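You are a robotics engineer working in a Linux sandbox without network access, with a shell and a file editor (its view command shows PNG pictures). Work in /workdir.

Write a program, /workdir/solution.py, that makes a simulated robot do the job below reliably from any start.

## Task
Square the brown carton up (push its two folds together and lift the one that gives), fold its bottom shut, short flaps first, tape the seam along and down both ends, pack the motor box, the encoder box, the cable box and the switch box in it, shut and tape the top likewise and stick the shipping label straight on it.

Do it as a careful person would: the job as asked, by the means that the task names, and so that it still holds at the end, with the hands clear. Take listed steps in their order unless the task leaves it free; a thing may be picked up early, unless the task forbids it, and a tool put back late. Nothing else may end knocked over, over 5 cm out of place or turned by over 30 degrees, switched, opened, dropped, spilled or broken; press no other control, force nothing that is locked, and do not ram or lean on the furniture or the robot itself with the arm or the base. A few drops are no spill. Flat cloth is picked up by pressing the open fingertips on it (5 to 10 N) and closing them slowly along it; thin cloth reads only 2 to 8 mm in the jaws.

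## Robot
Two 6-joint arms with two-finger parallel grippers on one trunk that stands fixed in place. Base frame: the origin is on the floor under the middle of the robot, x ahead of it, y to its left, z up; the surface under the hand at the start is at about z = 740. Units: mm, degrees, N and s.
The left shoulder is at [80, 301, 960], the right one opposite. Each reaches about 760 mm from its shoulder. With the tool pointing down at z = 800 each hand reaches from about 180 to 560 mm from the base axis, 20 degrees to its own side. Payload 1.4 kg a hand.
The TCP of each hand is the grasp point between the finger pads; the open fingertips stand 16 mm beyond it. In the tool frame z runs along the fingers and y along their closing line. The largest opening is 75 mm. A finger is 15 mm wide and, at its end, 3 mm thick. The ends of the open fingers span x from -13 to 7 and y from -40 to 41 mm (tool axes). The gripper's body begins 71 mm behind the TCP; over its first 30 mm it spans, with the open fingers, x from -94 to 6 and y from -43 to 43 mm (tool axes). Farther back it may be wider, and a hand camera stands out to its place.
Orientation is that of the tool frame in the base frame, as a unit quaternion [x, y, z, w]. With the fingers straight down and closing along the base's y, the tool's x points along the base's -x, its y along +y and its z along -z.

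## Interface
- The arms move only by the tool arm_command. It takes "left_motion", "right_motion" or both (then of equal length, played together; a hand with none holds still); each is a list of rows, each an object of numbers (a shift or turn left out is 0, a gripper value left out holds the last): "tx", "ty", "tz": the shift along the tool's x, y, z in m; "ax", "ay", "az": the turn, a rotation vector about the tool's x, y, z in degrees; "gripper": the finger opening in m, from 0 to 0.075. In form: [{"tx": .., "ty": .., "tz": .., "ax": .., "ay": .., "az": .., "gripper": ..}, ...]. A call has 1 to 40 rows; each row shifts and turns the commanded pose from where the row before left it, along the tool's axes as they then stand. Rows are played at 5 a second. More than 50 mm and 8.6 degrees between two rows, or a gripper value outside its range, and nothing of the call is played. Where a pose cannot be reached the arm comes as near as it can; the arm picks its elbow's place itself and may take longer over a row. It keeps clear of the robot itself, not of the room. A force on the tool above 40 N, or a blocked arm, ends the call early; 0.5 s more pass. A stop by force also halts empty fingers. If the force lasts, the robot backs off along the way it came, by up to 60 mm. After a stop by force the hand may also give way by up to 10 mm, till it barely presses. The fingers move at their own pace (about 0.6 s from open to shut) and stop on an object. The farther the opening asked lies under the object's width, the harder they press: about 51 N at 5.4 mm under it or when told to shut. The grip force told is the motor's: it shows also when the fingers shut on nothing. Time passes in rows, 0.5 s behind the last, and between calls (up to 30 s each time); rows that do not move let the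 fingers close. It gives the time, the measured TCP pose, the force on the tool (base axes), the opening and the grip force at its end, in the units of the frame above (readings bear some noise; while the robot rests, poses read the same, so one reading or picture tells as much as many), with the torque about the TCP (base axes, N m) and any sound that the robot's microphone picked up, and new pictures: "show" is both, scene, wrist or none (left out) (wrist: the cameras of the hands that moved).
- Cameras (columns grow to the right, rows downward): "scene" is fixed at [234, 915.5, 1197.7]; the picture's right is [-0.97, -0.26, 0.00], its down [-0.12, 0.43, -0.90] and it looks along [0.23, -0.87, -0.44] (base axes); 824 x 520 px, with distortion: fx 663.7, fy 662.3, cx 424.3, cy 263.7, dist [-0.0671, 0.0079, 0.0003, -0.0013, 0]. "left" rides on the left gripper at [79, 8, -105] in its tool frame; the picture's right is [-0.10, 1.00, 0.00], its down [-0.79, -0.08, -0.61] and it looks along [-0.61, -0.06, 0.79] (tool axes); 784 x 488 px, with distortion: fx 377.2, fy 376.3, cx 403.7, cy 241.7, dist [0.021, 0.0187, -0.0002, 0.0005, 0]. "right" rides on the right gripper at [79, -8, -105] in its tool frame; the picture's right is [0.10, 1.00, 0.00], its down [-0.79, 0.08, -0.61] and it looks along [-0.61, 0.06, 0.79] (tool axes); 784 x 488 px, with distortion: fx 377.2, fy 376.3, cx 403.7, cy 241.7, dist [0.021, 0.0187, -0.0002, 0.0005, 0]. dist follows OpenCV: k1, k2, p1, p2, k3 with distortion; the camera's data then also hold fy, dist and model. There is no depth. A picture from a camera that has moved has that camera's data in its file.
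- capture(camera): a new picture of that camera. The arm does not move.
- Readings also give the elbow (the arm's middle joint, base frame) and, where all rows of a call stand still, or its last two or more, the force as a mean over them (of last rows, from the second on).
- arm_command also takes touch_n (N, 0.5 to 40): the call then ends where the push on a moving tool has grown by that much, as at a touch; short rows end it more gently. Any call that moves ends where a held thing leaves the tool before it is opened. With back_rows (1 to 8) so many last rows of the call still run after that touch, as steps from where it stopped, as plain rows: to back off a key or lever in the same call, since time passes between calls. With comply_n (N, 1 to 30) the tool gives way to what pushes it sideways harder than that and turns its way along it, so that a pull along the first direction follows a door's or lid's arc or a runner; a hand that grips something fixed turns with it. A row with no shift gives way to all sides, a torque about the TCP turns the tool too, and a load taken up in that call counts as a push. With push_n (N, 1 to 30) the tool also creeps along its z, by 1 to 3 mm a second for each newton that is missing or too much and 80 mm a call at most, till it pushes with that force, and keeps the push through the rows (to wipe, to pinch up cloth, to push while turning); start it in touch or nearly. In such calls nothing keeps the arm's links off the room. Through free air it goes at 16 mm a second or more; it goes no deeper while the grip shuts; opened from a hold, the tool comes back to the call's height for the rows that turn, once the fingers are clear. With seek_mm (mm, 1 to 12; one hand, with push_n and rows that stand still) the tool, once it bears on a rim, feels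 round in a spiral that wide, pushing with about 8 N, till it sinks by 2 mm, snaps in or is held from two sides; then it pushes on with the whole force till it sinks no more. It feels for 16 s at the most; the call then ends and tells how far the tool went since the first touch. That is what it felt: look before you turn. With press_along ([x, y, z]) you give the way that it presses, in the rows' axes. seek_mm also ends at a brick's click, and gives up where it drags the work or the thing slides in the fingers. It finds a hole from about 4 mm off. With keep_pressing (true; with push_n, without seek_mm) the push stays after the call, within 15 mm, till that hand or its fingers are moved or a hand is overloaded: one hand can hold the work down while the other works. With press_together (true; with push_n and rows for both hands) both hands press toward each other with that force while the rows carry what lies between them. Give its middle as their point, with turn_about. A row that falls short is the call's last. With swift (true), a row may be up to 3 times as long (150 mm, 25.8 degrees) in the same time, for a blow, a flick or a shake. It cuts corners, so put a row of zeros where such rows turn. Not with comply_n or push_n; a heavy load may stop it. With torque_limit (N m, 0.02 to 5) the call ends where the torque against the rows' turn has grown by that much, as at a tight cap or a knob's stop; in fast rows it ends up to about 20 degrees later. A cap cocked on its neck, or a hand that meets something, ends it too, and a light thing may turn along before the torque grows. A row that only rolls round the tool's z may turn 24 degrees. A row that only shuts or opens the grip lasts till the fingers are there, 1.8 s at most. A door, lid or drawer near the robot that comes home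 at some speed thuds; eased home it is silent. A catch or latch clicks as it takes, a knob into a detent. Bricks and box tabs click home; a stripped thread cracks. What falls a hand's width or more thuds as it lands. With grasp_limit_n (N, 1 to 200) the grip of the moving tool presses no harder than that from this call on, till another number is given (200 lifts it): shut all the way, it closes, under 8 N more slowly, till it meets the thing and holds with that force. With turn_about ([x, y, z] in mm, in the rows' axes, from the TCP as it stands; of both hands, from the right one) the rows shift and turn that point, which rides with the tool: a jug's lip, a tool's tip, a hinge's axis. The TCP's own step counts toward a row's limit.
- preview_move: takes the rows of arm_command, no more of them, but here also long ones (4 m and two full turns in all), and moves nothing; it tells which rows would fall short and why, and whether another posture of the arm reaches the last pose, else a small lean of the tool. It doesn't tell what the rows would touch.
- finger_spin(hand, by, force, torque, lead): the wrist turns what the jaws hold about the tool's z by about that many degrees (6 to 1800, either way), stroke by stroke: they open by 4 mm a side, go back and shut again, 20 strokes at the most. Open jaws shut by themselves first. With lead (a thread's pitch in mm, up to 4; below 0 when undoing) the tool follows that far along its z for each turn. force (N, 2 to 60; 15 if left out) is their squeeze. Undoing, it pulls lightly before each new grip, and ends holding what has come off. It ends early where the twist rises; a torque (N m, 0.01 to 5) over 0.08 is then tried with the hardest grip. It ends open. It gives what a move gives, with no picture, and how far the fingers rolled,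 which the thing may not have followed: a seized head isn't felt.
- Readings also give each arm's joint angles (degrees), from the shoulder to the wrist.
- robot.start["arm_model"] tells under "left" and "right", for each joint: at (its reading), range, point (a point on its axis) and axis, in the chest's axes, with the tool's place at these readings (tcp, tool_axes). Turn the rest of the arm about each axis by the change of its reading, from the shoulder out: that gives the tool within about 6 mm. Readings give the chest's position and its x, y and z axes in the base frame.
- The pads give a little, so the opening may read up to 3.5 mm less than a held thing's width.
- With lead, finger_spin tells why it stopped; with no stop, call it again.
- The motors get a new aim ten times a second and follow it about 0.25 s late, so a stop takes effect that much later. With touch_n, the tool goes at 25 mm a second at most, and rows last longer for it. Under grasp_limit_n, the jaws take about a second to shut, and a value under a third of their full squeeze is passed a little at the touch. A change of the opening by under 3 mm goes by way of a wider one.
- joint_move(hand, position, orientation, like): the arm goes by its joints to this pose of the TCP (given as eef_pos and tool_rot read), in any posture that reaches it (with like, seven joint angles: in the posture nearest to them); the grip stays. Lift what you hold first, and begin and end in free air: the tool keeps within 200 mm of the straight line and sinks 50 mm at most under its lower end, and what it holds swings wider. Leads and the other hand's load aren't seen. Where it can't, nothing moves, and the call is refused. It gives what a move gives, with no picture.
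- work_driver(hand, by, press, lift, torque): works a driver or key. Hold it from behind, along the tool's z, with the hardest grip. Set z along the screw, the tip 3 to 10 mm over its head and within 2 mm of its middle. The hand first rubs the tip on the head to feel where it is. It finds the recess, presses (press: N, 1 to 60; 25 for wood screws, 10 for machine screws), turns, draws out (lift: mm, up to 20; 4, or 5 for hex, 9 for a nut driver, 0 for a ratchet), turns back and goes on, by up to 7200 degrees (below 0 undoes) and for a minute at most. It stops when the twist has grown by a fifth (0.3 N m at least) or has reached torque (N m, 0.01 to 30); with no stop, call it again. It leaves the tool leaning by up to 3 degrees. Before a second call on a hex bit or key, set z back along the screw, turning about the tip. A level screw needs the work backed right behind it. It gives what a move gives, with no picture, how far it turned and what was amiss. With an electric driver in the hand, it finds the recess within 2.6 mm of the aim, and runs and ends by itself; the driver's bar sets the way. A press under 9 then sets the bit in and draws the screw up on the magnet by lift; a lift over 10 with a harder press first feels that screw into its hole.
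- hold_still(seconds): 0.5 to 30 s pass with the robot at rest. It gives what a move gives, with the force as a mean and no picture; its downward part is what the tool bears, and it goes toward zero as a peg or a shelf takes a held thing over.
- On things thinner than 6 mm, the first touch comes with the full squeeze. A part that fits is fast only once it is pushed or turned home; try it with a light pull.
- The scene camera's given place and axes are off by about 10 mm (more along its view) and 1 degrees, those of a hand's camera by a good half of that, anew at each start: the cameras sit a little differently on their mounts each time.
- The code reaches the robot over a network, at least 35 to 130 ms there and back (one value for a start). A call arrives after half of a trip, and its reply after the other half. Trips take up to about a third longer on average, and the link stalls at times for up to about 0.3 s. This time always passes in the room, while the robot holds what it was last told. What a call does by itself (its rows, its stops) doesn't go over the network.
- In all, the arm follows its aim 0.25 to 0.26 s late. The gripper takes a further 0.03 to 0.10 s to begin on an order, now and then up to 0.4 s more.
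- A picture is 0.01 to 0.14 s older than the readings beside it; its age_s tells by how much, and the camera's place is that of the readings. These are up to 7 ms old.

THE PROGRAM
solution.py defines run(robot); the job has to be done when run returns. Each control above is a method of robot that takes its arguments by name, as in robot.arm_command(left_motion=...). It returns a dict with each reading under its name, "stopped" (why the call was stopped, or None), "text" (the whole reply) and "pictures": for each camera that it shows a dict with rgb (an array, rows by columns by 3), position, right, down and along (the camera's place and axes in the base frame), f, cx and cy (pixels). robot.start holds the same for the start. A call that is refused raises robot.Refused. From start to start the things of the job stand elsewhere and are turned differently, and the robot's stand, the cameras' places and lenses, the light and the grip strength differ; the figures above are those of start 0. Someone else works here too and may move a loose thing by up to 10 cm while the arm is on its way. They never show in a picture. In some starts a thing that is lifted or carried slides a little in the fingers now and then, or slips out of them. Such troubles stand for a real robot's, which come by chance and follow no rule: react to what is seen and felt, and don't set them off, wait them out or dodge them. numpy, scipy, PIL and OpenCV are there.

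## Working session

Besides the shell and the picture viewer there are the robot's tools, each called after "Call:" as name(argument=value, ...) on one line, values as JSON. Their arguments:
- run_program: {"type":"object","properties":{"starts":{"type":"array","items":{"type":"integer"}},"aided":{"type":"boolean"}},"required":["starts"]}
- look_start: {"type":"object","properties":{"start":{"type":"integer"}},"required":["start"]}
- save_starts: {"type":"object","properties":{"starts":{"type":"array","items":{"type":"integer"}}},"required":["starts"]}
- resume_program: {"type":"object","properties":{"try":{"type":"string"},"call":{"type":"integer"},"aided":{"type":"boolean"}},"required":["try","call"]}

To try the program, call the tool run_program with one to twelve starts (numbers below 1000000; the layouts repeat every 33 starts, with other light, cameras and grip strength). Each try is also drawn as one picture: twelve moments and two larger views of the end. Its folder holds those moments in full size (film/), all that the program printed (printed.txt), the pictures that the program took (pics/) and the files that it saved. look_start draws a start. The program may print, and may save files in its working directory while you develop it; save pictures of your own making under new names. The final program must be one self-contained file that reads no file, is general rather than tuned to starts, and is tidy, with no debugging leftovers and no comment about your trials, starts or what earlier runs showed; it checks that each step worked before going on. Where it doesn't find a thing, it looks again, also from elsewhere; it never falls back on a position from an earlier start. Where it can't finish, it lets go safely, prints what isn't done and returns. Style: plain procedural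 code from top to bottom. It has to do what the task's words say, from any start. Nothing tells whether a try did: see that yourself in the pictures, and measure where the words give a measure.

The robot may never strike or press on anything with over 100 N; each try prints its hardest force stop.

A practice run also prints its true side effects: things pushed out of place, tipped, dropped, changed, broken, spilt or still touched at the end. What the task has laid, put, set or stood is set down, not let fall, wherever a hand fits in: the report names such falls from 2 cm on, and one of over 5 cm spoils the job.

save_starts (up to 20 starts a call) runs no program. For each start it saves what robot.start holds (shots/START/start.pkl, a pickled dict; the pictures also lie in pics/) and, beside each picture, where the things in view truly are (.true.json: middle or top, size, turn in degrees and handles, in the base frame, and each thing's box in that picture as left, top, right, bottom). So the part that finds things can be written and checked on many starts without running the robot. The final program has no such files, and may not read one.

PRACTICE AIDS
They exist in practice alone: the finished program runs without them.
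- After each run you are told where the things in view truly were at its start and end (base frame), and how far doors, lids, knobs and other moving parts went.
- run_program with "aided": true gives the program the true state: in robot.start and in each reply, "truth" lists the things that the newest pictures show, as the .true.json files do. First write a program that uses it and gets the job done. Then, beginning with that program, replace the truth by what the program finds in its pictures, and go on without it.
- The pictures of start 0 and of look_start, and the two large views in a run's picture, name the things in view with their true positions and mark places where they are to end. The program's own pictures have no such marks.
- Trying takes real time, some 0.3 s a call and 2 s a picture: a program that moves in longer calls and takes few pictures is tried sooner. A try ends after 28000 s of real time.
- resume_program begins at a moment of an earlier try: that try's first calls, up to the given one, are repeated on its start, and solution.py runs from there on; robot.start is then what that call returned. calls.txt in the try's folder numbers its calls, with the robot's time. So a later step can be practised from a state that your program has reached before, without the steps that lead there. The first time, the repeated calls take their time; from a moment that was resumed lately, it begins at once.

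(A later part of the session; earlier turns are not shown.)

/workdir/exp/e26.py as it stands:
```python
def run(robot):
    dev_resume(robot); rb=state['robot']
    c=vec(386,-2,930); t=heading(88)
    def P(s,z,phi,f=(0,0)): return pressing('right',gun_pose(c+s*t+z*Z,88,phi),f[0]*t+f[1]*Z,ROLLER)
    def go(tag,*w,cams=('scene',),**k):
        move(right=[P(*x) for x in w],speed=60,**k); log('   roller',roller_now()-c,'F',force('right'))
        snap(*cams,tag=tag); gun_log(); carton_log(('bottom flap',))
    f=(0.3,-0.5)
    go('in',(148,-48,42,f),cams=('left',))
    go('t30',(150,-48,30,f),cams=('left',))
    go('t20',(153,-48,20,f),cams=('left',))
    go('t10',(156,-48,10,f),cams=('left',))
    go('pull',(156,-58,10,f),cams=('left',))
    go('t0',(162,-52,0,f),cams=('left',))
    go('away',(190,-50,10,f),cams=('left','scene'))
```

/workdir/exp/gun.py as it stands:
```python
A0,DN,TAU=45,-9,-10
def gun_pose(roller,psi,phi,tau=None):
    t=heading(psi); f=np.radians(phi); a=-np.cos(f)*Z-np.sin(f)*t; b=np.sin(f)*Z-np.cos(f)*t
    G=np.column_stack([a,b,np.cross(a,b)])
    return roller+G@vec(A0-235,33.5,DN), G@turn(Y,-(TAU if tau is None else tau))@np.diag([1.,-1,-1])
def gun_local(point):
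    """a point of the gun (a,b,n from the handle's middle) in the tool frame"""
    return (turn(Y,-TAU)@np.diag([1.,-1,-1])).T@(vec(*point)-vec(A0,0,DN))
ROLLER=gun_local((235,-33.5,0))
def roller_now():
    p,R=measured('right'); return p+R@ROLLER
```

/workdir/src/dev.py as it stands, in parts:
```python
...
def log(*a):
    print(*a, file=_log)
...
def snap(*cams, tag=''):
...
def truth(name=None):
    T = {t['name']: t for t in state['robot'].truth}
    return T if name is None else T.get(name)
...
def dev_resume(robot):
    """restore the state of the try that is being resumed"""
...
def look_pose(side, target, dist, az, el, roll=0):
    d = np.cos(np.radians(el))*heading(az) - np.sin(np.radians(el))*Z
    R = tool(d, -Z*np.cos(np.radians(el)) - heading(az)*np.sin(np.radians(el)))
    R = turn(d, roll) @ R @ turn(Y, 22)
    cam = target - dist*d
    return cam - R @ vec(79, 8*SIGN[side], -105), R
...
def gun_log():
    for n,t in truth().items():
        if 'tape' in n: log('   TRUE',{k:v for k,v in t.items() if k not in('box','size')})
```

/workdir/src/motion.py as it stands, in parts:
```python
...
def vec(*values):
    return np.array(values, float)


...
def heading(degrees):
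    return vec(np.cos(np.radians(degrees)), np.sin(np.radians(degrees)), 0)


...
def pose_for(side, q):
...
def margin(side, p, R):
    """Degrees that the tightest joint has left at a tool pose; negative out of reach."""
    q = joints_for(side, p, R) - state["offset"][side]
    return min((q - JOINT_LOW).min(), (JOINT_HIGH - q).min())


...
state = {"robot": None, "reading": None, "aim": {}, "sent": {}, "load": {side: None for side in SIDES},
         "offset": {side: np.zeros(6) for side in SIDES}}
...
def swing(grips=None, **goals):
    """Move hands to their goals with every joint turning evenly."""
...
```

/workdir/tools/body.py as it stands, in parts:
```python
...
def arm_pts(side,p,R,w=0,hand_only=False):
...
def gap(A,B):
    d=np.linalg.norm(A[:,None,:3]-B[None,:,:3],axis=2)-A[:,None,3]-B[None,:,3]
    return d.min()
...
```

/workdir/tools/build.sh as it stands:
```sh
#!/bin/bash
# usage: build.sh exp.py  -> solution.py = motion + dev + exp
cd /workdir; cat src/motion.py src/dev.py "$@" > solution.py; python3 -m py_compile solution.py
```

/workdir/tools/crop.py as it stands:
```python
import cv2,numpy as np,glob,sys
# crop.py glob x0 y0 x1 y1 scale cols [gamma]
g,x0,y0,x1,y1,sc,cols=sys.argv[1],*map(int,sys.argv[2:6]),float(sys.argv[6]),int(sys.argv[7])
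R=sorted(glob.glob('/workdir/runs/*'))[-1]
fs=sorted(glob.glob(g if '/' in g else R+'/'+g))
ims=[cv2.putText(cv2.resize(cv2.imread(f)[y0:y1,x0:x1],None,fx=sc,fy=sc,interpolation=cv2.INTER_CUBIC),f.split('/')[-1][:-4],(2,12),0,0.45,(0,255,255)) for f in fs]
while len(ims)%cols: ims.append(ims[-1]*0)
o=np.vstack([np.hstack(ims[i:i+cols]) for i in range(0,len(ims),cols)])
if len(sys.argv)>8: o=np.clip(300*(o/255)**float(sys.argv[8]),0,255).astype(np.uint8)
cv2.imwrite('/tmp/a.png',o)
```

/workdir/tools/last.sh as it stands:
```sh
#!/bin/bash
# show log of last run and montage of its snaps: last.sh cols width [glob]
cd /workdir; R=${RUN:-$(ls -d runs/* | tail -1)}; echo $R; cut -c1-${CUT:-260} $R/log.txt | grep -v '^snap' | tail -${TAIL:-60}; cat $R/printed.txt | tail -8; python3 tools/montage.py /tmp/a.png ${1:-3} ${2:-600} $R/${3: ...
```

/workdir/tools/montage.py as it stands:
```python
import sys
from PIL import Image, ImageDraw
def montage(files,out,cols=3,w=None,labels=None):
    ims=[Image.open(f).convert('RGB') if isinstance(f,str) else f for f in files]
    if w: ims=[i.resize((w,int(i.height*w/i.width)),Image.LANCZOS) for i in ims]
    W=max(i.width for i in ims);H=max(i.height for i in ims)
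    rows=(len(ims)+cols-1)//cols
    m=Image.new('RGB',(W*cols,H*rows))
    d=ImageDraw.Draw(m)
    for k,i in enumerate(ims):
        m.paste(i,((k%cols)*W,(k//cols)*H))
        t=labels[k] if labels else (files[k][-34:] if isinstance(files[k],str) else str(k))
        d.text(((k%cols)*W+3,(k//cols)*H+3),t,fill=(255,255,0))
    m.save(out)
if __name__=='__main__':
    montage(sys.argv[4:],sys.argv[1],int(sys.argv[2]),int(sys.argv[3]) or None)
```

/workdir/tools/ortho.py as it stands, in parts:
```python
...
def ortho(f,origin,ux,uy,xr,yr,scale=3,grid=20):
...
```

```bash
cd /workdir; CUT=200 tools/last.sh 4 480 | grep -v '^left\|^chest'; python3 tools/crop.py 's*left.png' 280 0 560 160 1.7 4 0.6
```

```text
runs/040_start4
resumed /workdir/runs/039_start4/states.pkl 127
#128 t=159.6 rt=2  R[ 400.7  246.7 1038.9] e[-2.5 -2.2 -4.8] F[ 2.   6.5 -4.8] w21.8 
   roller [  3.5 151.  -57.4] F [ 2.   6.5 -4.8]
   TRUE {'name': 'red tape gun', 'centre': [382.0, 199.0, 1008.0], 'yaw': -88.0, 'tilt': 92, 'foot_top_z': [851.0, 1166.0], 'handles': [[381.0, 274.0, 1067.0]]}
   TRUE c[298.0, 4.0, 876.0] yaw-92.0 tilt90 babo=90.2 frbo=90.3
#130 t=161.2 rt=5  R[ 398.2  213.8 1060.1] e[-3.8 -0.8 -1.3] F[ 2.3  9.4 -4.7] w21.8 
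   roller [  3.  154.  -52.7] F [ 2.3  9.4 -4.7]
   TRUE {'name': 'red tape gun', 'centre': [379.0, 173.0, 1021.0], 'yaw': -86.0, 'tilt': 93, 'foot_top_z': [856.0, 1187.0], 'handles': [[377.0, 234.0, 1094.0]]}
   TRUE c[298.0, 4.0, 876.0] yaw-92.0 tilt90 babo=90.2 frbo=90.3
#132 t=162.4 rt=9  R[ 398.   185.8 1071.4] e[-3.1  0.7  1.4] F[ 0.3  4.5 -4.5] w21.8 
   roller [  4.  159.2 -49.4] F [ 0.3  4.5 -4.5]
   TRUE {'name': 'red tape gun', 'centre': [380.0, 152.0, 1027.0], 'yaw': -83.0, 'tilt': 93, 'foot_top_z': [860.0, 1194.0], 'handles': [[377.0, 199.0, 1109.0]]}
   TRUE c[298.0, 3.0, 876.0] yaw-92.0 tilt90 babo=90.2 frbo=90.3 lebo=91.5
#134 t=163.6 rt=13  R[ 395.8  156.5 1080.2] e[-4.2  1.9  7.4] F[ 0.4  3.9 -2.9] w21.8 
   roller [  4.6 167.9 -42.7] F [ 0.4  3.9 -2.9]
   TRUE {'name': 'red tape gun', 'centre': [378.0, 132.0, 1031.0], 'yaw': -67.0, 'tilt': 94, 'foot_top_z': [869.0, 1193.0], 'handles': [[373.0, 162.0, 1121.0]]}
   TRUE c[298.0, 2.0, 876.0] yaw-92.0 tilt90 babo=90.2 frbo=90.3 ribo=90.4
#136 t=164.5 rt=16  R[ 395.3  155.6 1079.2] e[-4.7  1.  16.4] F[-0.7  1.7 -2. ] w21.8 
   roller [  5.4 170.8 -43.4] F [-0.7  1.7 -2. ]
   TRUE {'name': 'red tape gun', 'centre': [379.0, 132.0, 1030.0], 'yaw': -60.0, 'tilt': 94, 'foot_top_z': [869.0, 1192.0], 'handles': [[373.0, 160.0, 1121.0]]}
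   TRUE c[298.0, 2.0, 876.0] yaw-92.0 tilt90 babo=90.2 frbo=90.3 ribo=90.4
#138 t=165.7 rt=19  R[ 394.2  131.5 1082. ] e[-4.9  4.6 16.3] F[ 0.   5.6 -1.8] w21.8 
   roller [  6.4 180.7 -35.3] F [ 0.   5.6 -1.8]
   TRUE {'name': 'red tape gun', 'centre': [379.0, 117.0, 1030.0], 'yaw': 38.0, 'tilt': 95, 'foot_top_z': [871.0, 1189.0], 'handles': [[371.0, 129.0, 1124.0]]}
   TRUE c[298.0, 2.0, 876.0] yaw-92.0 tilt90 babo=90.2 frbo=90.3 ribo=90.4
#140 t=167.6 rt=24  R[ 399.2  184.3 1075.5] e[-1.9 -4.2  4.9] F[ 1.6  0.2 -2.5] w21.8 
   roller [  6.6 192.9 -47.4] F [ 1.6  0.2 -2.5]
   TRUE {'name': 'red tape gun', 'centre': [384.0, 157.0, 1027.0], 'yaw': -74.0, 'tilt': 93, 'foot_top_z': [864.0, 1189.0], 'handles': [[380.0, 189.0, 1116.0]]}
   TRUE c[298.0, 2.0, 876.0] yaw-92.0 tilt90 babo=90.1 frbo=90.3 lebo=91.5
```

View /tmp/a.png

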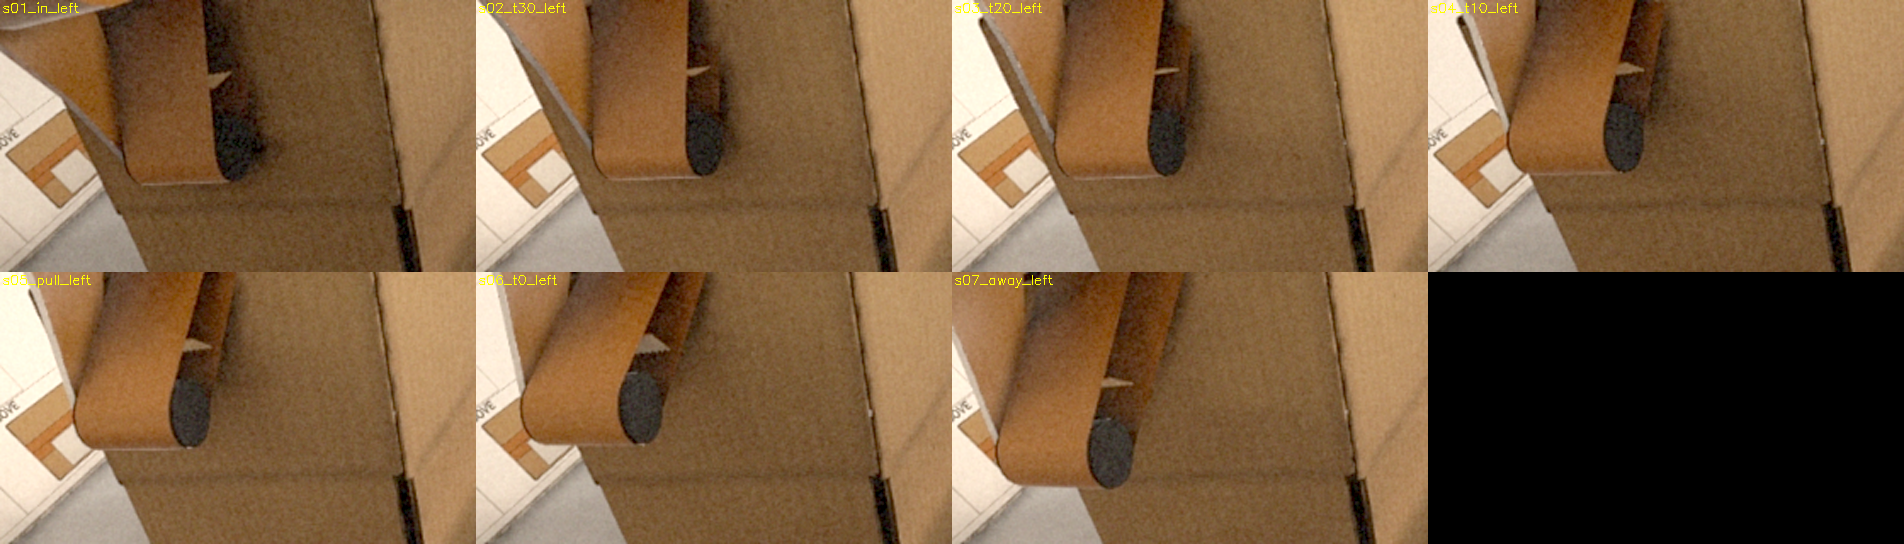

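```bash
cd /workdir; cat tools/ortho.py; cat > exp/e27.py <<'E'
def run(robot):
    dev_resume(robot); rb=state['robot']
    state['load']={'left':None,'right':None}
    h=vec(305,-389,769); a=heading(10); b=np.cross(Z,a); tg=h+195*a
    for d,az,el in ((260,-10,80),(200,-60,50),(220,-85,35)):
        P=look_pose('right',tg,d,az,el)
        if margin('right',*P)<0 or P[0][2]<830: log('skip',az,P[0],margin('right',*P)); continue
        swing(right=P,grips={'right':75}); snap('right',tag='gun'); gun_log()
E
tools/build.sh exp/e27.py
```

```text
from calib import *
OFF = {'left': (vec(0.2,0.1,0.3,-1.2,-0.6,2.5),vec(-6.2,-2.6,3.6,-0.4,-0.1,0.2)), 'right': (vec(-0.8,1.3,-0.8,-1.6,2.9,-1.9),vec(8.3,5.9,-4.3,-0.2,-0.9,-0.3))}
def truecam(f):
    d=pickle.load(open(f[:-4]+'.pkl','rb')); side=f[:-4].split('_')[-1]; c=d['cam']
    if side=='scene': return c,np.array(c['position']),axes(c)
    p=np.array(d['reading'][side+'_eef_pos']); R=Rotation.from_quat(d['reading'][side+'_tool_rot']).as_matrix()
    mp=R.T@(c['position']-p); mR=R.T@axes(c); dq,m=OFF[side]
    p,R=pose_for(side,joints_for(side,p,R)+dq)
    return c,p+R@(mp+m[:3]),R@from_rotvec(m[3:])@mR
def ortho(f,origin,ux,uy,xr,yr,scale=3,grid=20):
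    c,pos,R=truecam(f); im=cv2.imread(f)
    xs=np.arange(xr[0],xr[1],1/scale); ys=np.arange(yr[1],yr[0],-1/scale); gx,gy=np.meshgrid(xs,ys)
    u=proj(c,origin+gx.reshape(-1,1)*ux+gy.reshape(-1,1)*uy,pos,R).astype(np.float32)
    o=cv2.remap(im,u[:,0].reshape(gx.shape),u[:,1].reshape(gx.shape),cv2.INTER_CUBIC); o=(255*(o/255)**0.7).astype(np.uint8)
    for x in range(int(np.ceil(xr[0]/grid))*grid,xr[1],grid):
        cv2.putText(o,str(x),(int((x-xr[0])*scale)-8,o.shape[0]-4),0,0.35,(0,255,255))
        for y in range(int(np.ceil(yr[0]/grid))*grid,yr[1],grid):
            cv2.drawMarker(o,(int((x-xr[0])*scale),int((yr[1]-y)*scale)),(0,255,0),0,5); cv2.putText(o,str(y),(2,int((yr[1]-y)*scale)+4),0,0.35,(0,255,255))
    return o
```

Call:
resume_program(try="034_start4", call=83, aided=true)

```text
start 4: the program ran to its end; ended at 102 s after 4 calls; force stops 0; side effects: spares carton back bottom is still touched; spares carton front bottom is still touched; picture: runs/041_start4/film.png
truly, at the start (base frame, mm): brown carton middle [430.0, 105.0, 742.0], turned -90.0 degrees; motor box middle [492.0, 329.0, 760.0], turned -51.0 degrees; brown carton inside top [385.0, 105.0, 828.0], turned -90.0 degrees; encoder box middle [512.0, 459.0, 757.0], turned -89.0 degrees; cable box middle [634.0, 184.0, 754.0], turned -118.0 degrees; switch box middle [625.0, 440.0, 755.0], turned 146.0 degrees; shipping label middle [625.0, -335.0, 815.0], turned -90.0 degrees; tennis ball middle [360.0, 500.0, 777.0], turned -90.0 degrees; brown carton back bottom flap middle [336.0, -65.0, 752.0], turned to 0.0 degrees (shut 90.0, open 0.0); brown carton right bottom flap middle [340.0, -100.0, 745.0], turned to -0.0 degrees (shut 90.0, open 0.0); white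 dish middle [360.0, 500.0, 751.0], turned -90.0 degrees; brown carton back wall middle [430.0, -65.0, 752.0], turned to 178.0 degrees (shut 90.0, open 0.0); brown carton front bottom flap middle [336.0, 105.0, 742.0], turned to 0.0 degrees (shut 90.0, open 0.0); brown carton right wall middle [430.0, -100.0, 745.0], turned to 2.0 degrees (shut 90.0, open 0.0); blue shorts middle [26.0, 643.0, 766.0], its own corners (two of the hem, then the upper outer ends) [[76.0, 628.0, 741.0], [-6.0, 598.0, 741.0], [-17.0, 655.0, 761.0], [-9.0, 674.0, 741.0]], the middle of its top edge [-56.0, 623.0, 759.0], 28% lying open; brown carton left bottom flap middle [340.0, 140.0, 749.0], turned to 0.0 degrees (shut 90.0, open 0.0)
truly, at the end (base frame, mm): brown carton middle [298.0, 4.0, 876.0], turned -92.0 degrees; brown carton inside top [385.0, 1.0, 921.0], turned -92.0 degrees; cable box middle [634.0, 184.0, 754.0], turned -118.0 degrees; switch box middle [625.0, 440.0, 755.0], turned 146.0 degrees; shipping label middle [625.0, -335.0, 815.0], turned -90.0 degrees; brown carton left bottom flap middle [385.0, 77.0, 922.0], turned to 91.5 degrees (shut 90.0, open 0.0); brown carton front bottom flap middle [341.0, 2.0, 927.0], turned to 90.3 degrees (shut 90.0, open 0.0); brown carton back bottom flap middle [428.0, -7.0, 927.0], turned to 90.3 degrees (shut 90.0, open 0.0); brown carton left wall middle [388.0, 120.0, 876.0], turned to 87.7 degrees (shut 90.0, open 0.0); red tape gun middle [394.0, -356.0, 769.0], turned 10.0 degrees; brown carton back wall middle [471.0, -8.0, 876.0], turned to 92.2 degrees (shut 90.0, open 0.0); brown carton right bottom flap middle [384.0, -81.0, 921.0], turned to 92.4 degrees (shut 90.0, open 0.0); label feeder middle [651.0, -335.0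, 777.0], turned -90.0 degrees; brown carton front top flap middle [298.0, 4.0, 783.0], turned to 0.3 degrees (shut 90.0, open 0.0); brown carton right wall middle [381.0, -124.0, 876.0], turned to 87.8 degrees (shut 90.0, open 0.0); brown carton back top flap middle [469.0, -8.0, 783.0], turned to 2.7 degrees (shut 90.0, open 0.0)
truly, parts that move: brown carton back bottom flap turns from 90 (shut) to 0 (open) degrees: 0 at the start, 0 to 90.3 on the way, 90.3 at the end; brown carton right bottom flap turns from 90 (shut) to 0 (open) degrees: -0 at the start, -0 to 92.4 on the way, 92.4 at the end; brown carton back wall turns from 90 (shut) to 0 (open) degrees: 178 at the start, 92.2 to 178 on the way, 92.2 at the end; brown carton front bottom flap turns from 90 (shut) to 0 (open) degrees: 0 at the start, 0 to 90.3 on the way, 90.3 at the end; brown carton right wall turns from 90 (shut) to 0 (open) degrees: 2 at the start, 2 to 87.8 on the way, 87.8 at the end; brown carton left bottom flap turns from 90 (shut) to 0 (open) degrees: 0 at the start, 0 to 91.5 on the way, 91.5 at the end; brown carton left wall turns from 90 (shut) to 0 (open) degrees: 87.7 at the start, 87.7 to 87.8 on the way, 87.7 at the end; brown carton left top flap turns from 90 (shut) to 0 (open) degrees: -0 at the start, -0 to -0 on the way, -0 at the end
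```

```bash
cd /workdir; CUT=200 tools/last.sh 2 900 | grep -v '^left\|^chest'
```

```text
runs/041_start4
resumed /workdir/runs/034_start4/states.pkl 83
skip -10 [ 508.6 -349.   905.9] -30.771405495238582
#84 t=100.3 rt=6  R[ 495.8 -333.4  852.4] e[ 2.3 -0.4  5.7] F[-0.8  0.8  0.3] w75.1 
   TRUE {'name': 'red tape gun', 'centre': [394.0, -356.0, 769.0], 'yaw': 10.0, 'tilt': 0, 'foot_top_z': [740.0, 798.0], 'handles': [[305.0, -389.0, 769.0]]}
#86 t=101.8 rt=12  R[ 500.4 -299.5  852.8] e[ 0.3 -1.6  2.7] F[-4.7 -2.7 -0.1] w75.1 
   TRUE {'name': 'red tape gun', 'centre': [394.0, -356.0, 769.0], 'yaw': 10.0, 'tilt': 0, 'foot_top_z': [740.0, 798.0], 'handles': [[305.0, -389.0, 769.0]]}
```

View /tmp/a.png

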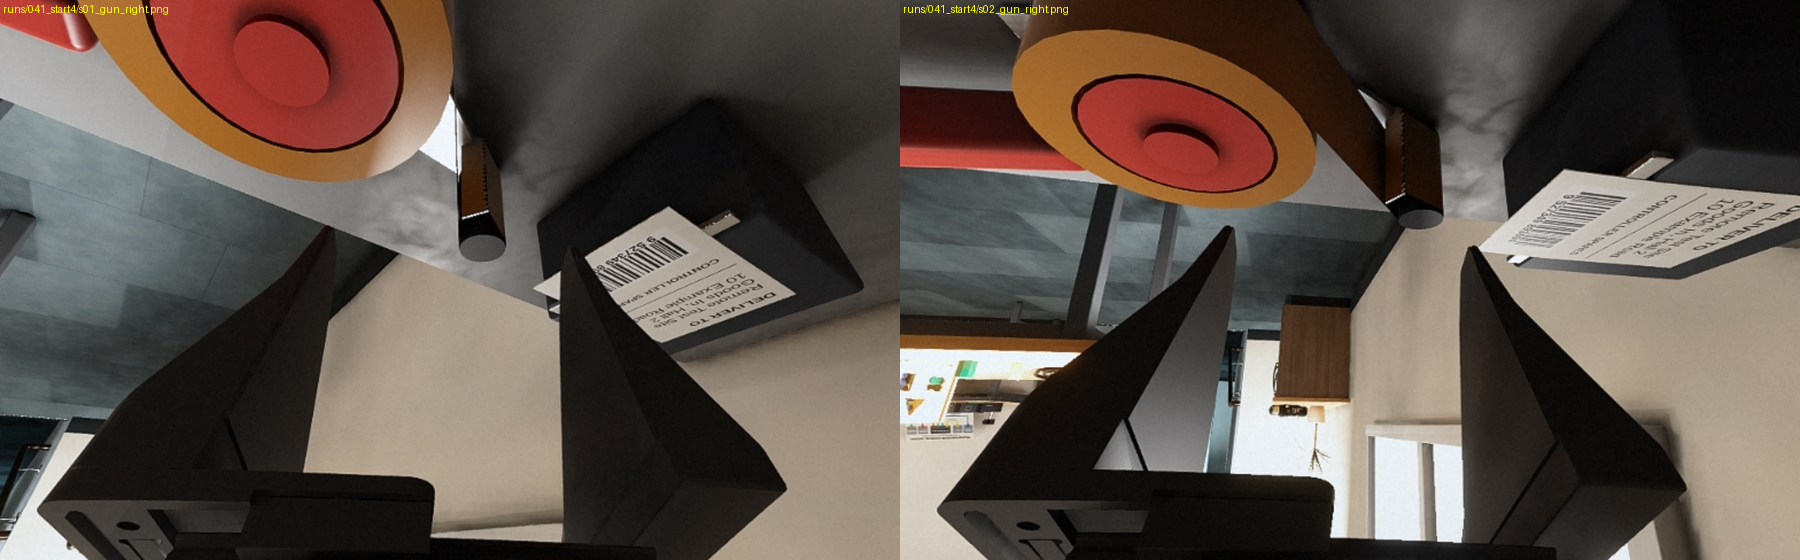

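```bash
cd /workdir/tools; python3 - <<'E'
from ortho import *
a=heading(10); b=np.cross(Z,a)
o=[ortho(f'../runs/041_start4/s0{i}_gun_right.png',vec(305,-389,795),a,b,(40,270),(-70,100),4,20) for i in (1,2)]
cv2.imwrite('/tmp/a.png',np.hstack(o))
E
```

```text
(no output)
```

View /tmp/a.png

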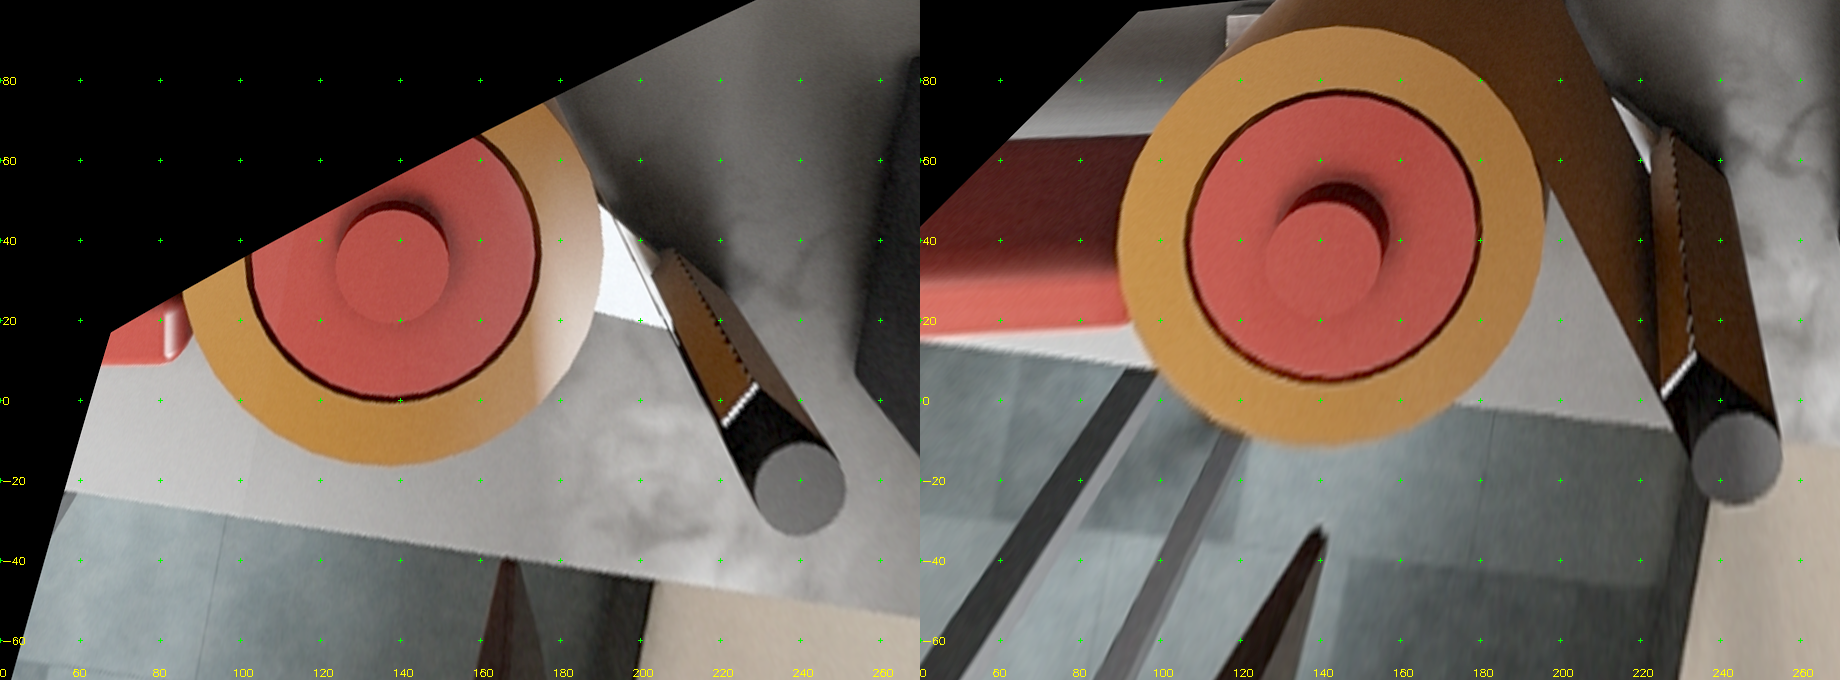

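```bash
cd /workdir; cat >> exp/gun.py <<'E'
def gun_true(c,t):
    g=truth('red tape gun')
    if not g: return
    h=vec(*g['handles'][0]); d=vec(*g['centre'])-h; f=np.arctan2(-d@t,-d[2])-np.arctan2(18,94)
    a=-np.cos(f)*Z-np.sin(f)*t; b=np.sin(f)*Z-np.cos(f)*t; o=lambda x,y: vec((h+x*a+y*b-c)@t,(h+x*a+y*b-c)[2])
    log(f'   TRUE phi {np.degrees(f):.1f} roller',o(235,-33.5),'blade',o(224,-7),'roll',o(133,25.5),'x',g['centre'][0],h[0])
E
python3 - <<'E'
s=open('exp/e26.py').read().replace('gun_log()','gun_true(c,t)')
a=s.index("    go('in'")
s=s[:a]+'''    go('in',(150,-25,40,f),(140,-36,42,f),cams=('left',))
    go('t30',(140,-36,30,f),cams=('left',))
    go('t20',(142,-36,20,f),cams=('left',))
    go('t10',(144,-36,10,f),cams=('left',))
    go('t0',(146,-36,0,f),cams=('left',))
    go('pull',(146,-46,0,f),cams=('left',))
    go('pull',(146,-66,0,f),cams=('left',))
    go('away',(190,-40,10,f),cams=('left',))
'''
open('exp/e28.py','w').write(s)
E
tools/build.sh exp/gun.py exp/e28.py
```

```text
(no output)
```

Call:
resume_program(try="039_start4", call=125, aided=true)

```text
start 4: the program ran to its end; ended at 168 s after 16 calls; force stops 0; side effects: tape gun is still touched; picture: runs/042_start4/film.png
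truly, at the start (base frame, mm): brown carton middle [430.0, 105.0, 742.0], turned -90.0 degrees; motor box middle [492.0, 329.0, 760.0], turned -51.0 degrees; brown carton inside top [385.0, 105.0, 828.0], turned -90.0 degrees; encoder box middle [512.0, 459.0, 757.0], turned -89.0 degrees; cable box middle [634.0, 184.0, 754.0], turned -118.0 degrees; switch box middle [625.0, 440.0, 755.0], turned 146.0 degrees; shipping label middle [625.0, -335.0, 815.0], turned -90.0 degrees; tennis ball middle [360.0, 500.0, 777.0], turned -90.0 degrees; brown carton back bottom flap middle [336.0, -65.0, 752.0], turned to 0.0 degrees (shut 90.0, open 0.0); brown carton right bottom flap middle [340.0, -100.0, 745.0], turned to -0.0 degrees (shut 90.0, open 0.0); white dish middle [360.0, 500.0, 751.0], turned -90.0 degrees; brown carton back wall middle [430.0, -65.0, 752.0], turned to 178.0 degrees (shut 90.0, open 0.0); brown carton front bottom flap middle [336.0, 105.0, 742.0], turned to 0.0 degrees (shut 90.0, open 0.0); brown carton right wall middle [430.0, -100.0, 745.0], turned to 2.0 degrees (shut 90.0, open 0.0); blue shorts middle [26.0, 643.0, 766.0], its own corners (two of the hem, then the upper outer ends) [[76.0, 628.0, 741.0], [-6.0, 598.0, 741.0], [-17.0, 655.0, 761.0], [-9.0, 674.0, 741.0]], the middle of its top edge [-56.0, 623.0, 759.0], 28% lying open; brown carton left bottom flap middle [340.0, 140.0, 749.0], turned to 0.0 degrees (shut 90.0, open 0.0)
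truly, at the end (base frame, mm): brown carton middle [298.0, 1.0, 876.0], turned -92.0 degrees; motor box middle [492.0, 329.0, 760.0], turned -51.0 degrees; brown carton inside top [384.0, -2.0, 921.0], turned -92.0 degrees; encoder box middle [512.0, 459.0, 757.0], turned -89.0 degrees; cable box middle [634.0, 184.0, 754.0], turned -118.0 degrees; switch box middle [625.0, 440.0, 755.0], turned 146.0 degrees; shipping label middle [625.0, -335.0, 815.0], turned -90.0 degrees; red tape gun middle [384.0, 157.0, 1038.0], turned -71.0 degrees; brown carton left bottom flap middle [385.0, 74.0, 922.0], turned to 91.5 degrees (shut 90.0, open 0.0); brown carton left wall middle [388.0, 117.0, 876.0], turned to 87.8 degrees (shut 90.0, open 0.0); brown carton left top flap middle [388.0, 117.0, 787.0], turned to -0.0 degrees (shut 90.0, open 0.0); brown carton front bottom flap middle [341.0, 0.0, 927.0], turned to 90.3 degrees (shut 90.0, open 0.0); tennis ball middle [360.0, 500.0, 777.0], turned -90.0 degrees; brown carton back bottom flap middle [428.0, -9.0, 927.0], turned to 90.1 degrees (shut 90.0, open 0.0); white dish middle [360.0, 500.0, 751.0], turned -90.0 degrees; brown carton back wall middle [471.0, -10.0, 876.0], turned to 92.2 degrees (shut 90.0, open 0.0)
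truly, parts that move: brown carton back bottom flap turns from 90 (shut) to 0 (open) degrees: 0 at the start, 0 to 90.2 on the way, 90.1 at the end; brown carton right bottom flap turns from 90 (shut) to 0 (open) degrees: -0 at the start, -0 to 90.4 on the way, 90.3 at the end; brown carton back wall turns from 90 (shut) to 0 (open) degrees: 178 at the start, 92.2 to 178 on the way, 92.2 at the end; brown carton front bottom flap turns from 90 (shut) to 0 (open) degrees: 0 at the start, 0 to 90.3 on the way, 90.3 at the end; brown carton right wall turns from 90 (shut) to 0 (open) degrees: 2 at the start, 2 to 2 on the way, 2 at the end; brown carton left bottom flap turns from 90 (shut) to 0 (open) degrees: 0 at the start, 0 to 91.5 on the way, 91.5 at the end; brown carton left wall turns from 90 (shut) to 0 (open) degrees: 87.8 at the start, 87.8 to 87.8 on the way, 87.8 at the end; brown carton left top flap turns from 90 (shut) to 0 (open) degrees: -0 at the start, -0 to -0 on the way, -0 at the end
```

```bash
cd /workdir; CUT=200 tools/last.sh 4 480 | grep -v '^left\|^chest'; python3 tools/crop.py 's*left.png' 280 0 560 160 1.7 4 0.6
```

```text
runs/042_start4
resumed /workdir/runs/039_start4/states.pkl 125
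#126 t=158.8 rt=3  R[ 398.7  240.2 1053.1] e[-4.2 -0.8 -2.6] F[-0.4 -0.9 -5.1] w21.8 
   roller [  1.1 145.1 -43.5] F [-0.4 -0.9 -5.1]
   TRUE phi 40.9 roller [139.9 -47.5] blade [127.1 -21.8] roll [162.2  68.2] x 380.0 379.0
   TRUE c[298.0, 4.0, 876.0] yaw-92.0 tilt90 babo=90.2 frbo=90.3
#128 t=160.2 rt=7  R[ 397.9  204.  1072.1] e[-3.8 -0.7 -1.3] F[ 0.6  4.4 -3.9] w21.8 
   roller [  2.9 145.9 -41.2] F [ 0.6  4.4 -3.9]
   TRUE phi 29.0 roller [140.9 -44.8] blade [123.1 -22.3] roll [138.8  73. ] x 379.0 377.0
   TRUE c[298.0, 2.0, 876.0] yaw-92.0 tilt90 babo=90.2 frbo=90.3
#130 t=161.5 rt=11  R[ 396.9  174.3 1082.5] e[-3.8  0.1  0.4] F[ 1.1  6.9 -4. ] w21.8 
   roller [  2.7 148.3 -38.5] F [ 1.1  6.9 -4. ]
   TRUE phi 18.9 roller [145.1 -43.2] blade [123.6 -24.2] roll [122.3  72.4] x 379.0 376.0
   TRUE c[298.0, 1.0, 876.0] yaw-92.0 tilt90 babo=90.2 frbo=90.3 lebo=91.5
#132 t=162.7 rt=15  R[ 395.6  144.  1089.4] e[-4.   1.4  4.5] F[ 1.1  5.6 -4.6] w21.8 
   roller [  4.  152.7 -33.6] F [ 1.1  5.6 -4.6]
   TRUE phi 8.6 roller [150.3 -37.4] blade [125.8 -22.5] roll [107.3  72.3] x 378.0 373.0
   TRUE c[298.0, 1.0, 876.0] yaw-92.0 tilt90 babo=90.2 frbo=90.3 lebo=91.5
#134 t=164.0 rt=18  R[ 394.6  112.6 1090.5] e[-4.   1.5  8.8] F[ 1.6  3.8 -2.8] w21.8 
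   roller [  5.3 157.9 -27.6] F [ 1.6  3.8 -2.8]
   TRUE phi -2.5 roller [156.2 -30.3] blade [129.2 -20.5] roll [92.8 69. ] x 378.0 372.0
   TRUE c[298.0, 1.0, 876.0] yaw-92.0 tilt90 babo=90.2 frbo=90.3 lebo=91.5 ribo=90.3
#136 t=164.8 rt=22  R[ 394.5  110.  1089.4] e[-4.  -1.  17.6] F[ 1.   1.2 -1.3] w21.8 
   roller [  6.8 159.4 -27.8] F [ 1.   1.2 -1.3]
   TRUE phi -4.4 roller [159.8 -28.8] blade [132.5 -19.8] roll [93.2 68.4] x 378.0 371.0
   TRUE c[298.0, 1.0, 876.0] yaw-92.0 tilt90 babo=90.1 frbo=90.3 lebo=91.5 ribo=90.3
#138 t=165.9 rt=26  R[ 393.3  109.7 1086.3] e[-5.2 -1.3 34.4] F[-0.1  3.1  1.4] w21.8 
   roller [ 10.  170.1 -27.8] F [-0.1  3.1  1.4]
   TRUE phi -8.0 roller [170.3 -29. ] blade [142.6 -21.8] roll [97.7 63.7] x 379.0 370.0
   TRUE c[298.0, 1.0, 876.0] yaw-92.0 tilt90 babo=90.1 frbo=90.3 ribo=90.3
#140 t=167.9 rt=31  R[ 400.   183.9 1086.7] e[-1.2 -4.7  6.2] F[-1.7 -7.4 -3.6] w21.8 
   roller [  8.1 192.9 -36.2] F [-1.7 -7.4 -3.6]
   TRUE phi 8.6 roller [188.5 -39.4] blade [163.9 -24.5] roll [145.5  70.3] x 384.0 380.0
   TRUE c[298.0, 1.0, 876.0] yaw-92.0 tilt90 babo=90.1 frbo=90.3 lebo=91.5
```

View /tmp/a.png

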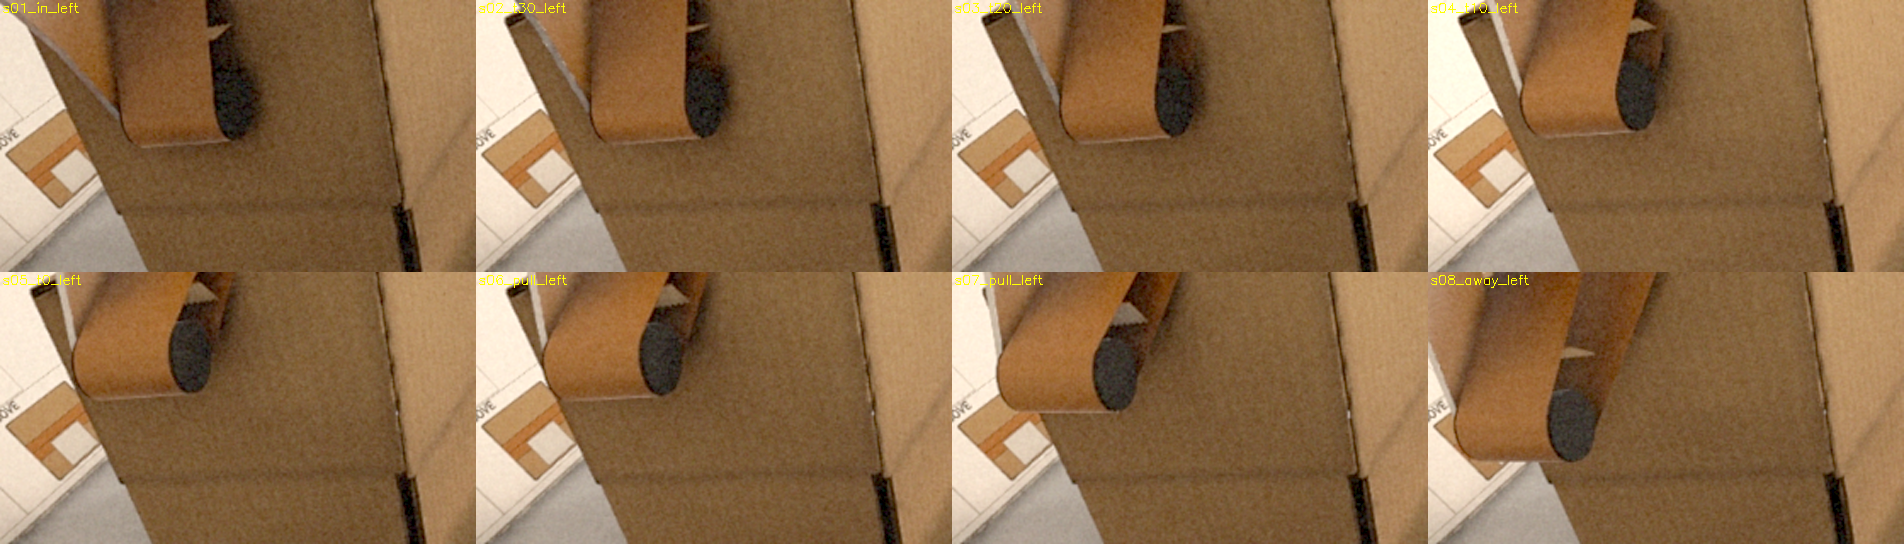

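```bash
cd /workdir; python3 - <<'E'
s=open('exp/e28.py').read()
a=s.index("    go('in'")
s=s[:a]+'''    swing(left=pose_for('left',vec(62,60,128,70,-80,-20)))
    f=(0.5,0)
    go('out',(300,0,0,f),cams=('left',))
    for k,phi in enumerate((-30,-42,-50,-58,-66,-75)):
        go(f'p{-phi}',(305+10*k,0,phi,f),(310+10*k,0,phi,f),cams=('left',))
    go('end',(350,30,-30,f),cams=('scene',))
'''
open('exp/e29.py','w').write(s)
exec(open('/workdir/tools/body.py').read()); exec(open('/workdir/exp/gun.py').read())
c=vec(386,-2,930); t=heading(88)
L=pose_for('left',vec(62,60,128,70,-80,-20)); print(L[0]); A=arm_pts('left',*L,44)
for s,z,f in ((300,0,0),(310,0,-30),(330,0,-50),(360,0,-75),(350,30,-30)):
    P=gun_pose(c+s*t+z*Z,88,f); print(round(margin('right',*P)),round(gap(A,arm_pts('right',*P,22))))
E
tools/build.sh exp/gun.py exp/e29.py
```

```text
[291.  380.1 863.2]
-14 138
13 144
9 123
7 77
12 146
```

```bash
cd /workdir; sed -i "s/go('out',(300,0,0,f)/go('out',(200,0,0,f),(295,0,-25,f)/" exp/e29.py; tools/build.sh exp/gun.py exp/e29.py
```

```text
(no output)
```

Call:
resume_program(try="042_start4", call=140, aided=true)

```text
start 4: the program ran to its end; ended at 183 s after 17 calls; force stops 0; side effects: tape gun is still touched; picture: runs/043_start4/film.png
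truly, at the start (base frame, mm): brown carton middle [430.0, 105.0, 742.0], turned -90.0 degrees; motor box middle [492.0, 329.0, 760.0], turned -51.0 degrees; brown carton inside top [385.0, 105.0, 828.0], turned -90.0 degrees; encoder box middle [512.0, 459.0, 757.0], turned -89.0 degrees; cable box middle [634.0, 184.0, 754.0], turned -118.0 degrees; switch box middle [625.0, 440.0, 755.0], turned 146.0 degrees; shipping label middle [625.0, -335.0, 815.0], turned -90.0 degrees; tennis ball middle [360.0, 500.0, 777.0], turned -90.0 degrees; brown carton back bottom flap middle [336.0, -65.0, 752.0], turned to 0.0 degrees (shut 90.0, open 0.0); brown carton right bottom flap middle [340.0, -100.0, 745.0], turned to -0.0 degrees (shut 90.0, open 0.0); white dish middle [360.0, 500.0, 751.0], turned -90.0 degrees; brown carton back wall middle [430.0, -65.0, 752.0], turned to 178.0 degrees (shut 90.0, open 0.0); brown carton front bottom flap middle [336.0, 105.0, 742.0], turned to 0.0 degrees (shut 90.0, open 0.0); brown carton right wall middle [430.0, -100.0, 745.0], turned to 2.0 degrees (shut 90.0, open 0.0); blue shorts middle [26.0, 643.0, 766.0], its own corners (two of the hem, then the upper outer ends) [[76.0, 628.0, 741.0], [-6.0, 598.0, 741.0], [-17.0, 655.0, 761.0], [-9.0, 674.0, 741.0]], the middle of its top edge [-56.0, 623.0, 759.0], 28% lying open; brown carton left bottom flap middle [340.0, 140.0, 749.0], turned to 0.0 degrees (shut 90.0, open 0.0)
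truly, at the end (base frame, mm): brown carton middle [298.0, 1.0, 876.0], turned -92.0 degrees; motor box middle [492.0, 329.0, 760.0], turned -51.0 degrees; brown carton inside top [385.0, -1.0, 921.0], turned -92.0 degrees; encoder box middle [512.0, 459.0, 757.0], turned -89.0 degrees; cable box middle [634.0, 184.0, 754.0], turned -118.0 degrees; switch box middle [625.0, 440.0, 755.0], turned 146.0 degrees; shipping label middle [625.0, -335.0, 815.0], turned -90.0 degrees; red tape gun middle [386.0, 231.0, 1055.0], turned 83.0 degrees; brown carton left wall middle [388.0, 117.0, 876.0], turned to 87.8 degrees (shut 90.0, open 0.0); brown carton left top flap middle [388.0, 117.0, 787.0], turned to -0.0 degrees (shut 90.0, open 0.0); tennis ball middle [360.0, 500.0, 777.0], turned -90.0 degrees; white dish middle [360.0, 500.0, 751.0], turned -90.0 degrees; brown carton front bottom flap middle [341.0, 0.0, 927.0], turned to 90.3 degrees (shut 90.0, open 0.0); brown carton back bottom flap middle [428.0, -9.0, 927.0], turned to 90.1 degrees (shut 90.0, open 0.0); brown carton front top flap middle [298.0, 1.0, 783.0], turned to -0.1 degrees (shut 90.0, open 0.0); brown carton back wall middle [471.0, -10.0, 876.0], turned to 92.2 degrees (shut 90.0, open 0.0)
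truly, parts that move: brown carton back bottom flap turns from 90 (shut) to 0 (open) degrees: 0 at the start, 0 to 90.2 on the way, 90.1 at the end; brown carton right bottom flap turns from 90 (shut) to 0 (open) degrees: -0 at the start, -0 to 90.4 on the way, 90.3 at the end; brown carton back wall turns from 90 (shut) to 0 (open) degrees: 178 at the start, 92.2 to 178 on the way, 92.2 at the end; brown carton front bottom flap turns from 90 (shut) to 0 (open) degrees: 0 at the start, 0 to 90.3 on the way, 90.3 at the end; brown carton right wall turns from 90 (shut) to 0 (open) degrees: 2 at the start, 2 to 2 on the way, 2 at the end; brown carton left bottom flap turns from 90 (shut) to 0 (open) degrees: 0 at the start, 0 to 91.5 on the way, 91.5 at the end; brown carton left wall turns from 90 (shut) to 0 (open) degrees: 87.8 at the start, 87.8 to 87.8 on the way, 87.8 at the end; brown carton left top flap turns from 90 (shut) to 0 (open) degrees: -0 at the start, -0 to -0 on the way, -0 at the end
```

```bash
cd /workdir; CUT=200 tools/last.sh 4 480 | grep -v '^left\|^chest'
```

```text
runs/043_start4
resumed /workdir/runs/042_start4/states.pkl 140
#141 t=168.7 rt=1  L[276.1 299.3 884.4] e[-14.9 -80.7  21.2] F[ 0.3 -0.1  0. ] w43.7 left hand out of reach, approached as far as the arm can: row 1 (row 1: the arm would meet the robot's body; short 
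#142 t=170.8 rt=5  R[ 397.1  179.5 1095.7] e[-3.3 -4.1  5.7] F[ 0.8 -3.7 -2.8] w21.8 heard: snap
   roller [  7.7 297.   11. ] F [ 0.8 -3.7 -2.8]
   TRUE phi -26.2 roller [296.2   5.8] blade [267.6   4. ] roll [198.3  71.4] x 382.0 376.0
   TRUE c[298.0, 1.0, 876.0] yaw-92.0 tilt90 babo=90.1 frbo=90.3 lebo=91.5
#144 t=171.9 rt=8  R[ 397.6  180.9 1084.1] e[-2.9 -4.3  4.4] F[-0.6 -2.9 -4.1] w21.8 
   roller [  9.  311.3   9.8] F [-0.6 -2.9 -4.1]
   TRUE phi -31.3 roller [312.2   4.6] blade [283.9   0.2] roll [208.8  61.1] x 382.0 376.0
   TRUE c[298.0, 1.0, 876.0] yaw-92.0 tilt90 babo=90.1 frbo=90.3 lebo=91.5
#146 t=173.6 rt=13  R[ 397.1  163.5 1051.8] e[-2.8 -3.8  1.3] F[ 0.2 -2.5 -4.9] w21.8 
   roller [  8.8 320.1   6.1] F [ 0.2 -2.5 -4.9]
   TRUE phi -42.6 roller [321.4   1.8] blade [294.4  -8. ] roll [208.9  36.9] x 382.0 375.0
   TRUE c[298.0, 1.0, 876.0] yaw-92.0 tilt90 babo=90.1 frbo=90.3 ribo=90.3
#148 t=175.0 rt=17  R[ 397.8  162.1 1024.3] e[-2.  -0.2 -3.8] F[-1.2 -6.2 -3.2] w21.8 
   roller [  7.7 327.9  -7.9] F [-1.2 -6.2 -3.2]
   TRUE phi -47.3 roller [330.  -10.8] blade [304.  -22.8] roll [215.   15.1] x 382.0 377.0
   TRUE c[298.0, 1.0, 876.0] yaw-92.0 tilt90 babo=90.1 frbo=90.3 ribo=90.3
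#150 t=176.4 rt=21  R[397.7 160.3 996.1] e[-2.  -0.2 -7.6] F[ 1.1 -2.  -3.7] w21.8 
   roller [  7.  335.7 -18.8] F [ 1.1 -2.  -3.7]
   TRUE phi -52.9 roller [337.3 -21.9] blade [312.6 -36.4] roll [220.4  -7.5] x 383.0 378.0
   TRUE c[298.0, 1.0, 876.0] yaw-92.0 tilt90 babo=90.1 frbo=90.3 ribo=90.3
#152 t=177.9 rt=25  R[397.7 162.4 970.6] e[-2.1  0.  -7.2] F[ 0.9 -5.8 -1.5] w21.8 
   roller [  6.6 348.1 -18.9] F [ 0.9 -5.8 -1.5]
   TRUE phi -61.5 roller [351.1 -20.8] blade [328.8 -38.8] roll [233.4 -23.9] x 384.0 379.0
   TRUE c[298.0, 1.0, 876.0] yaw-92.0 tilt90 babo=90.1 frbo=90.3 ribo=90.3
#154 t=179.4 rt=29  R[397.7 168.5 948.6] e[-2.3  1.   1. ] F[ 2.  -0.4  0.6] w21.8 
   roller [  6.8 361.7  -8.5] F [ 2.  -0.4  0.6]
   TRUE phi -70.8 roller [362.7 -10.5] blade [343.6 -31.9] roll [247.  -32.7] x 386.0 380.0
   TRUE c[298.0, 1.0, 876.0] yaw-92.0 tilt90 babo=90.1 frbo=90.3 ribo=90.3
#156 t=183.1 rt=36  R[ 401.   218.9 1111.6] e[-0.8 -6.1  2.1] F[-0.3 -4.5 -5. ] w21.8 
   roller [ 12.4 350.2  38.2] F [-0.3 -4.5 -5. ]
   TRUE phi -31.3 roller [350.3  30.5] blade [322.   26.2] roll [246.9  87.1] x 386.0 381.0
   TRUE c[298.0, 1.0, 876.0] yaw-92.0 tilt90 babo=90.1 frbo=90.3
```

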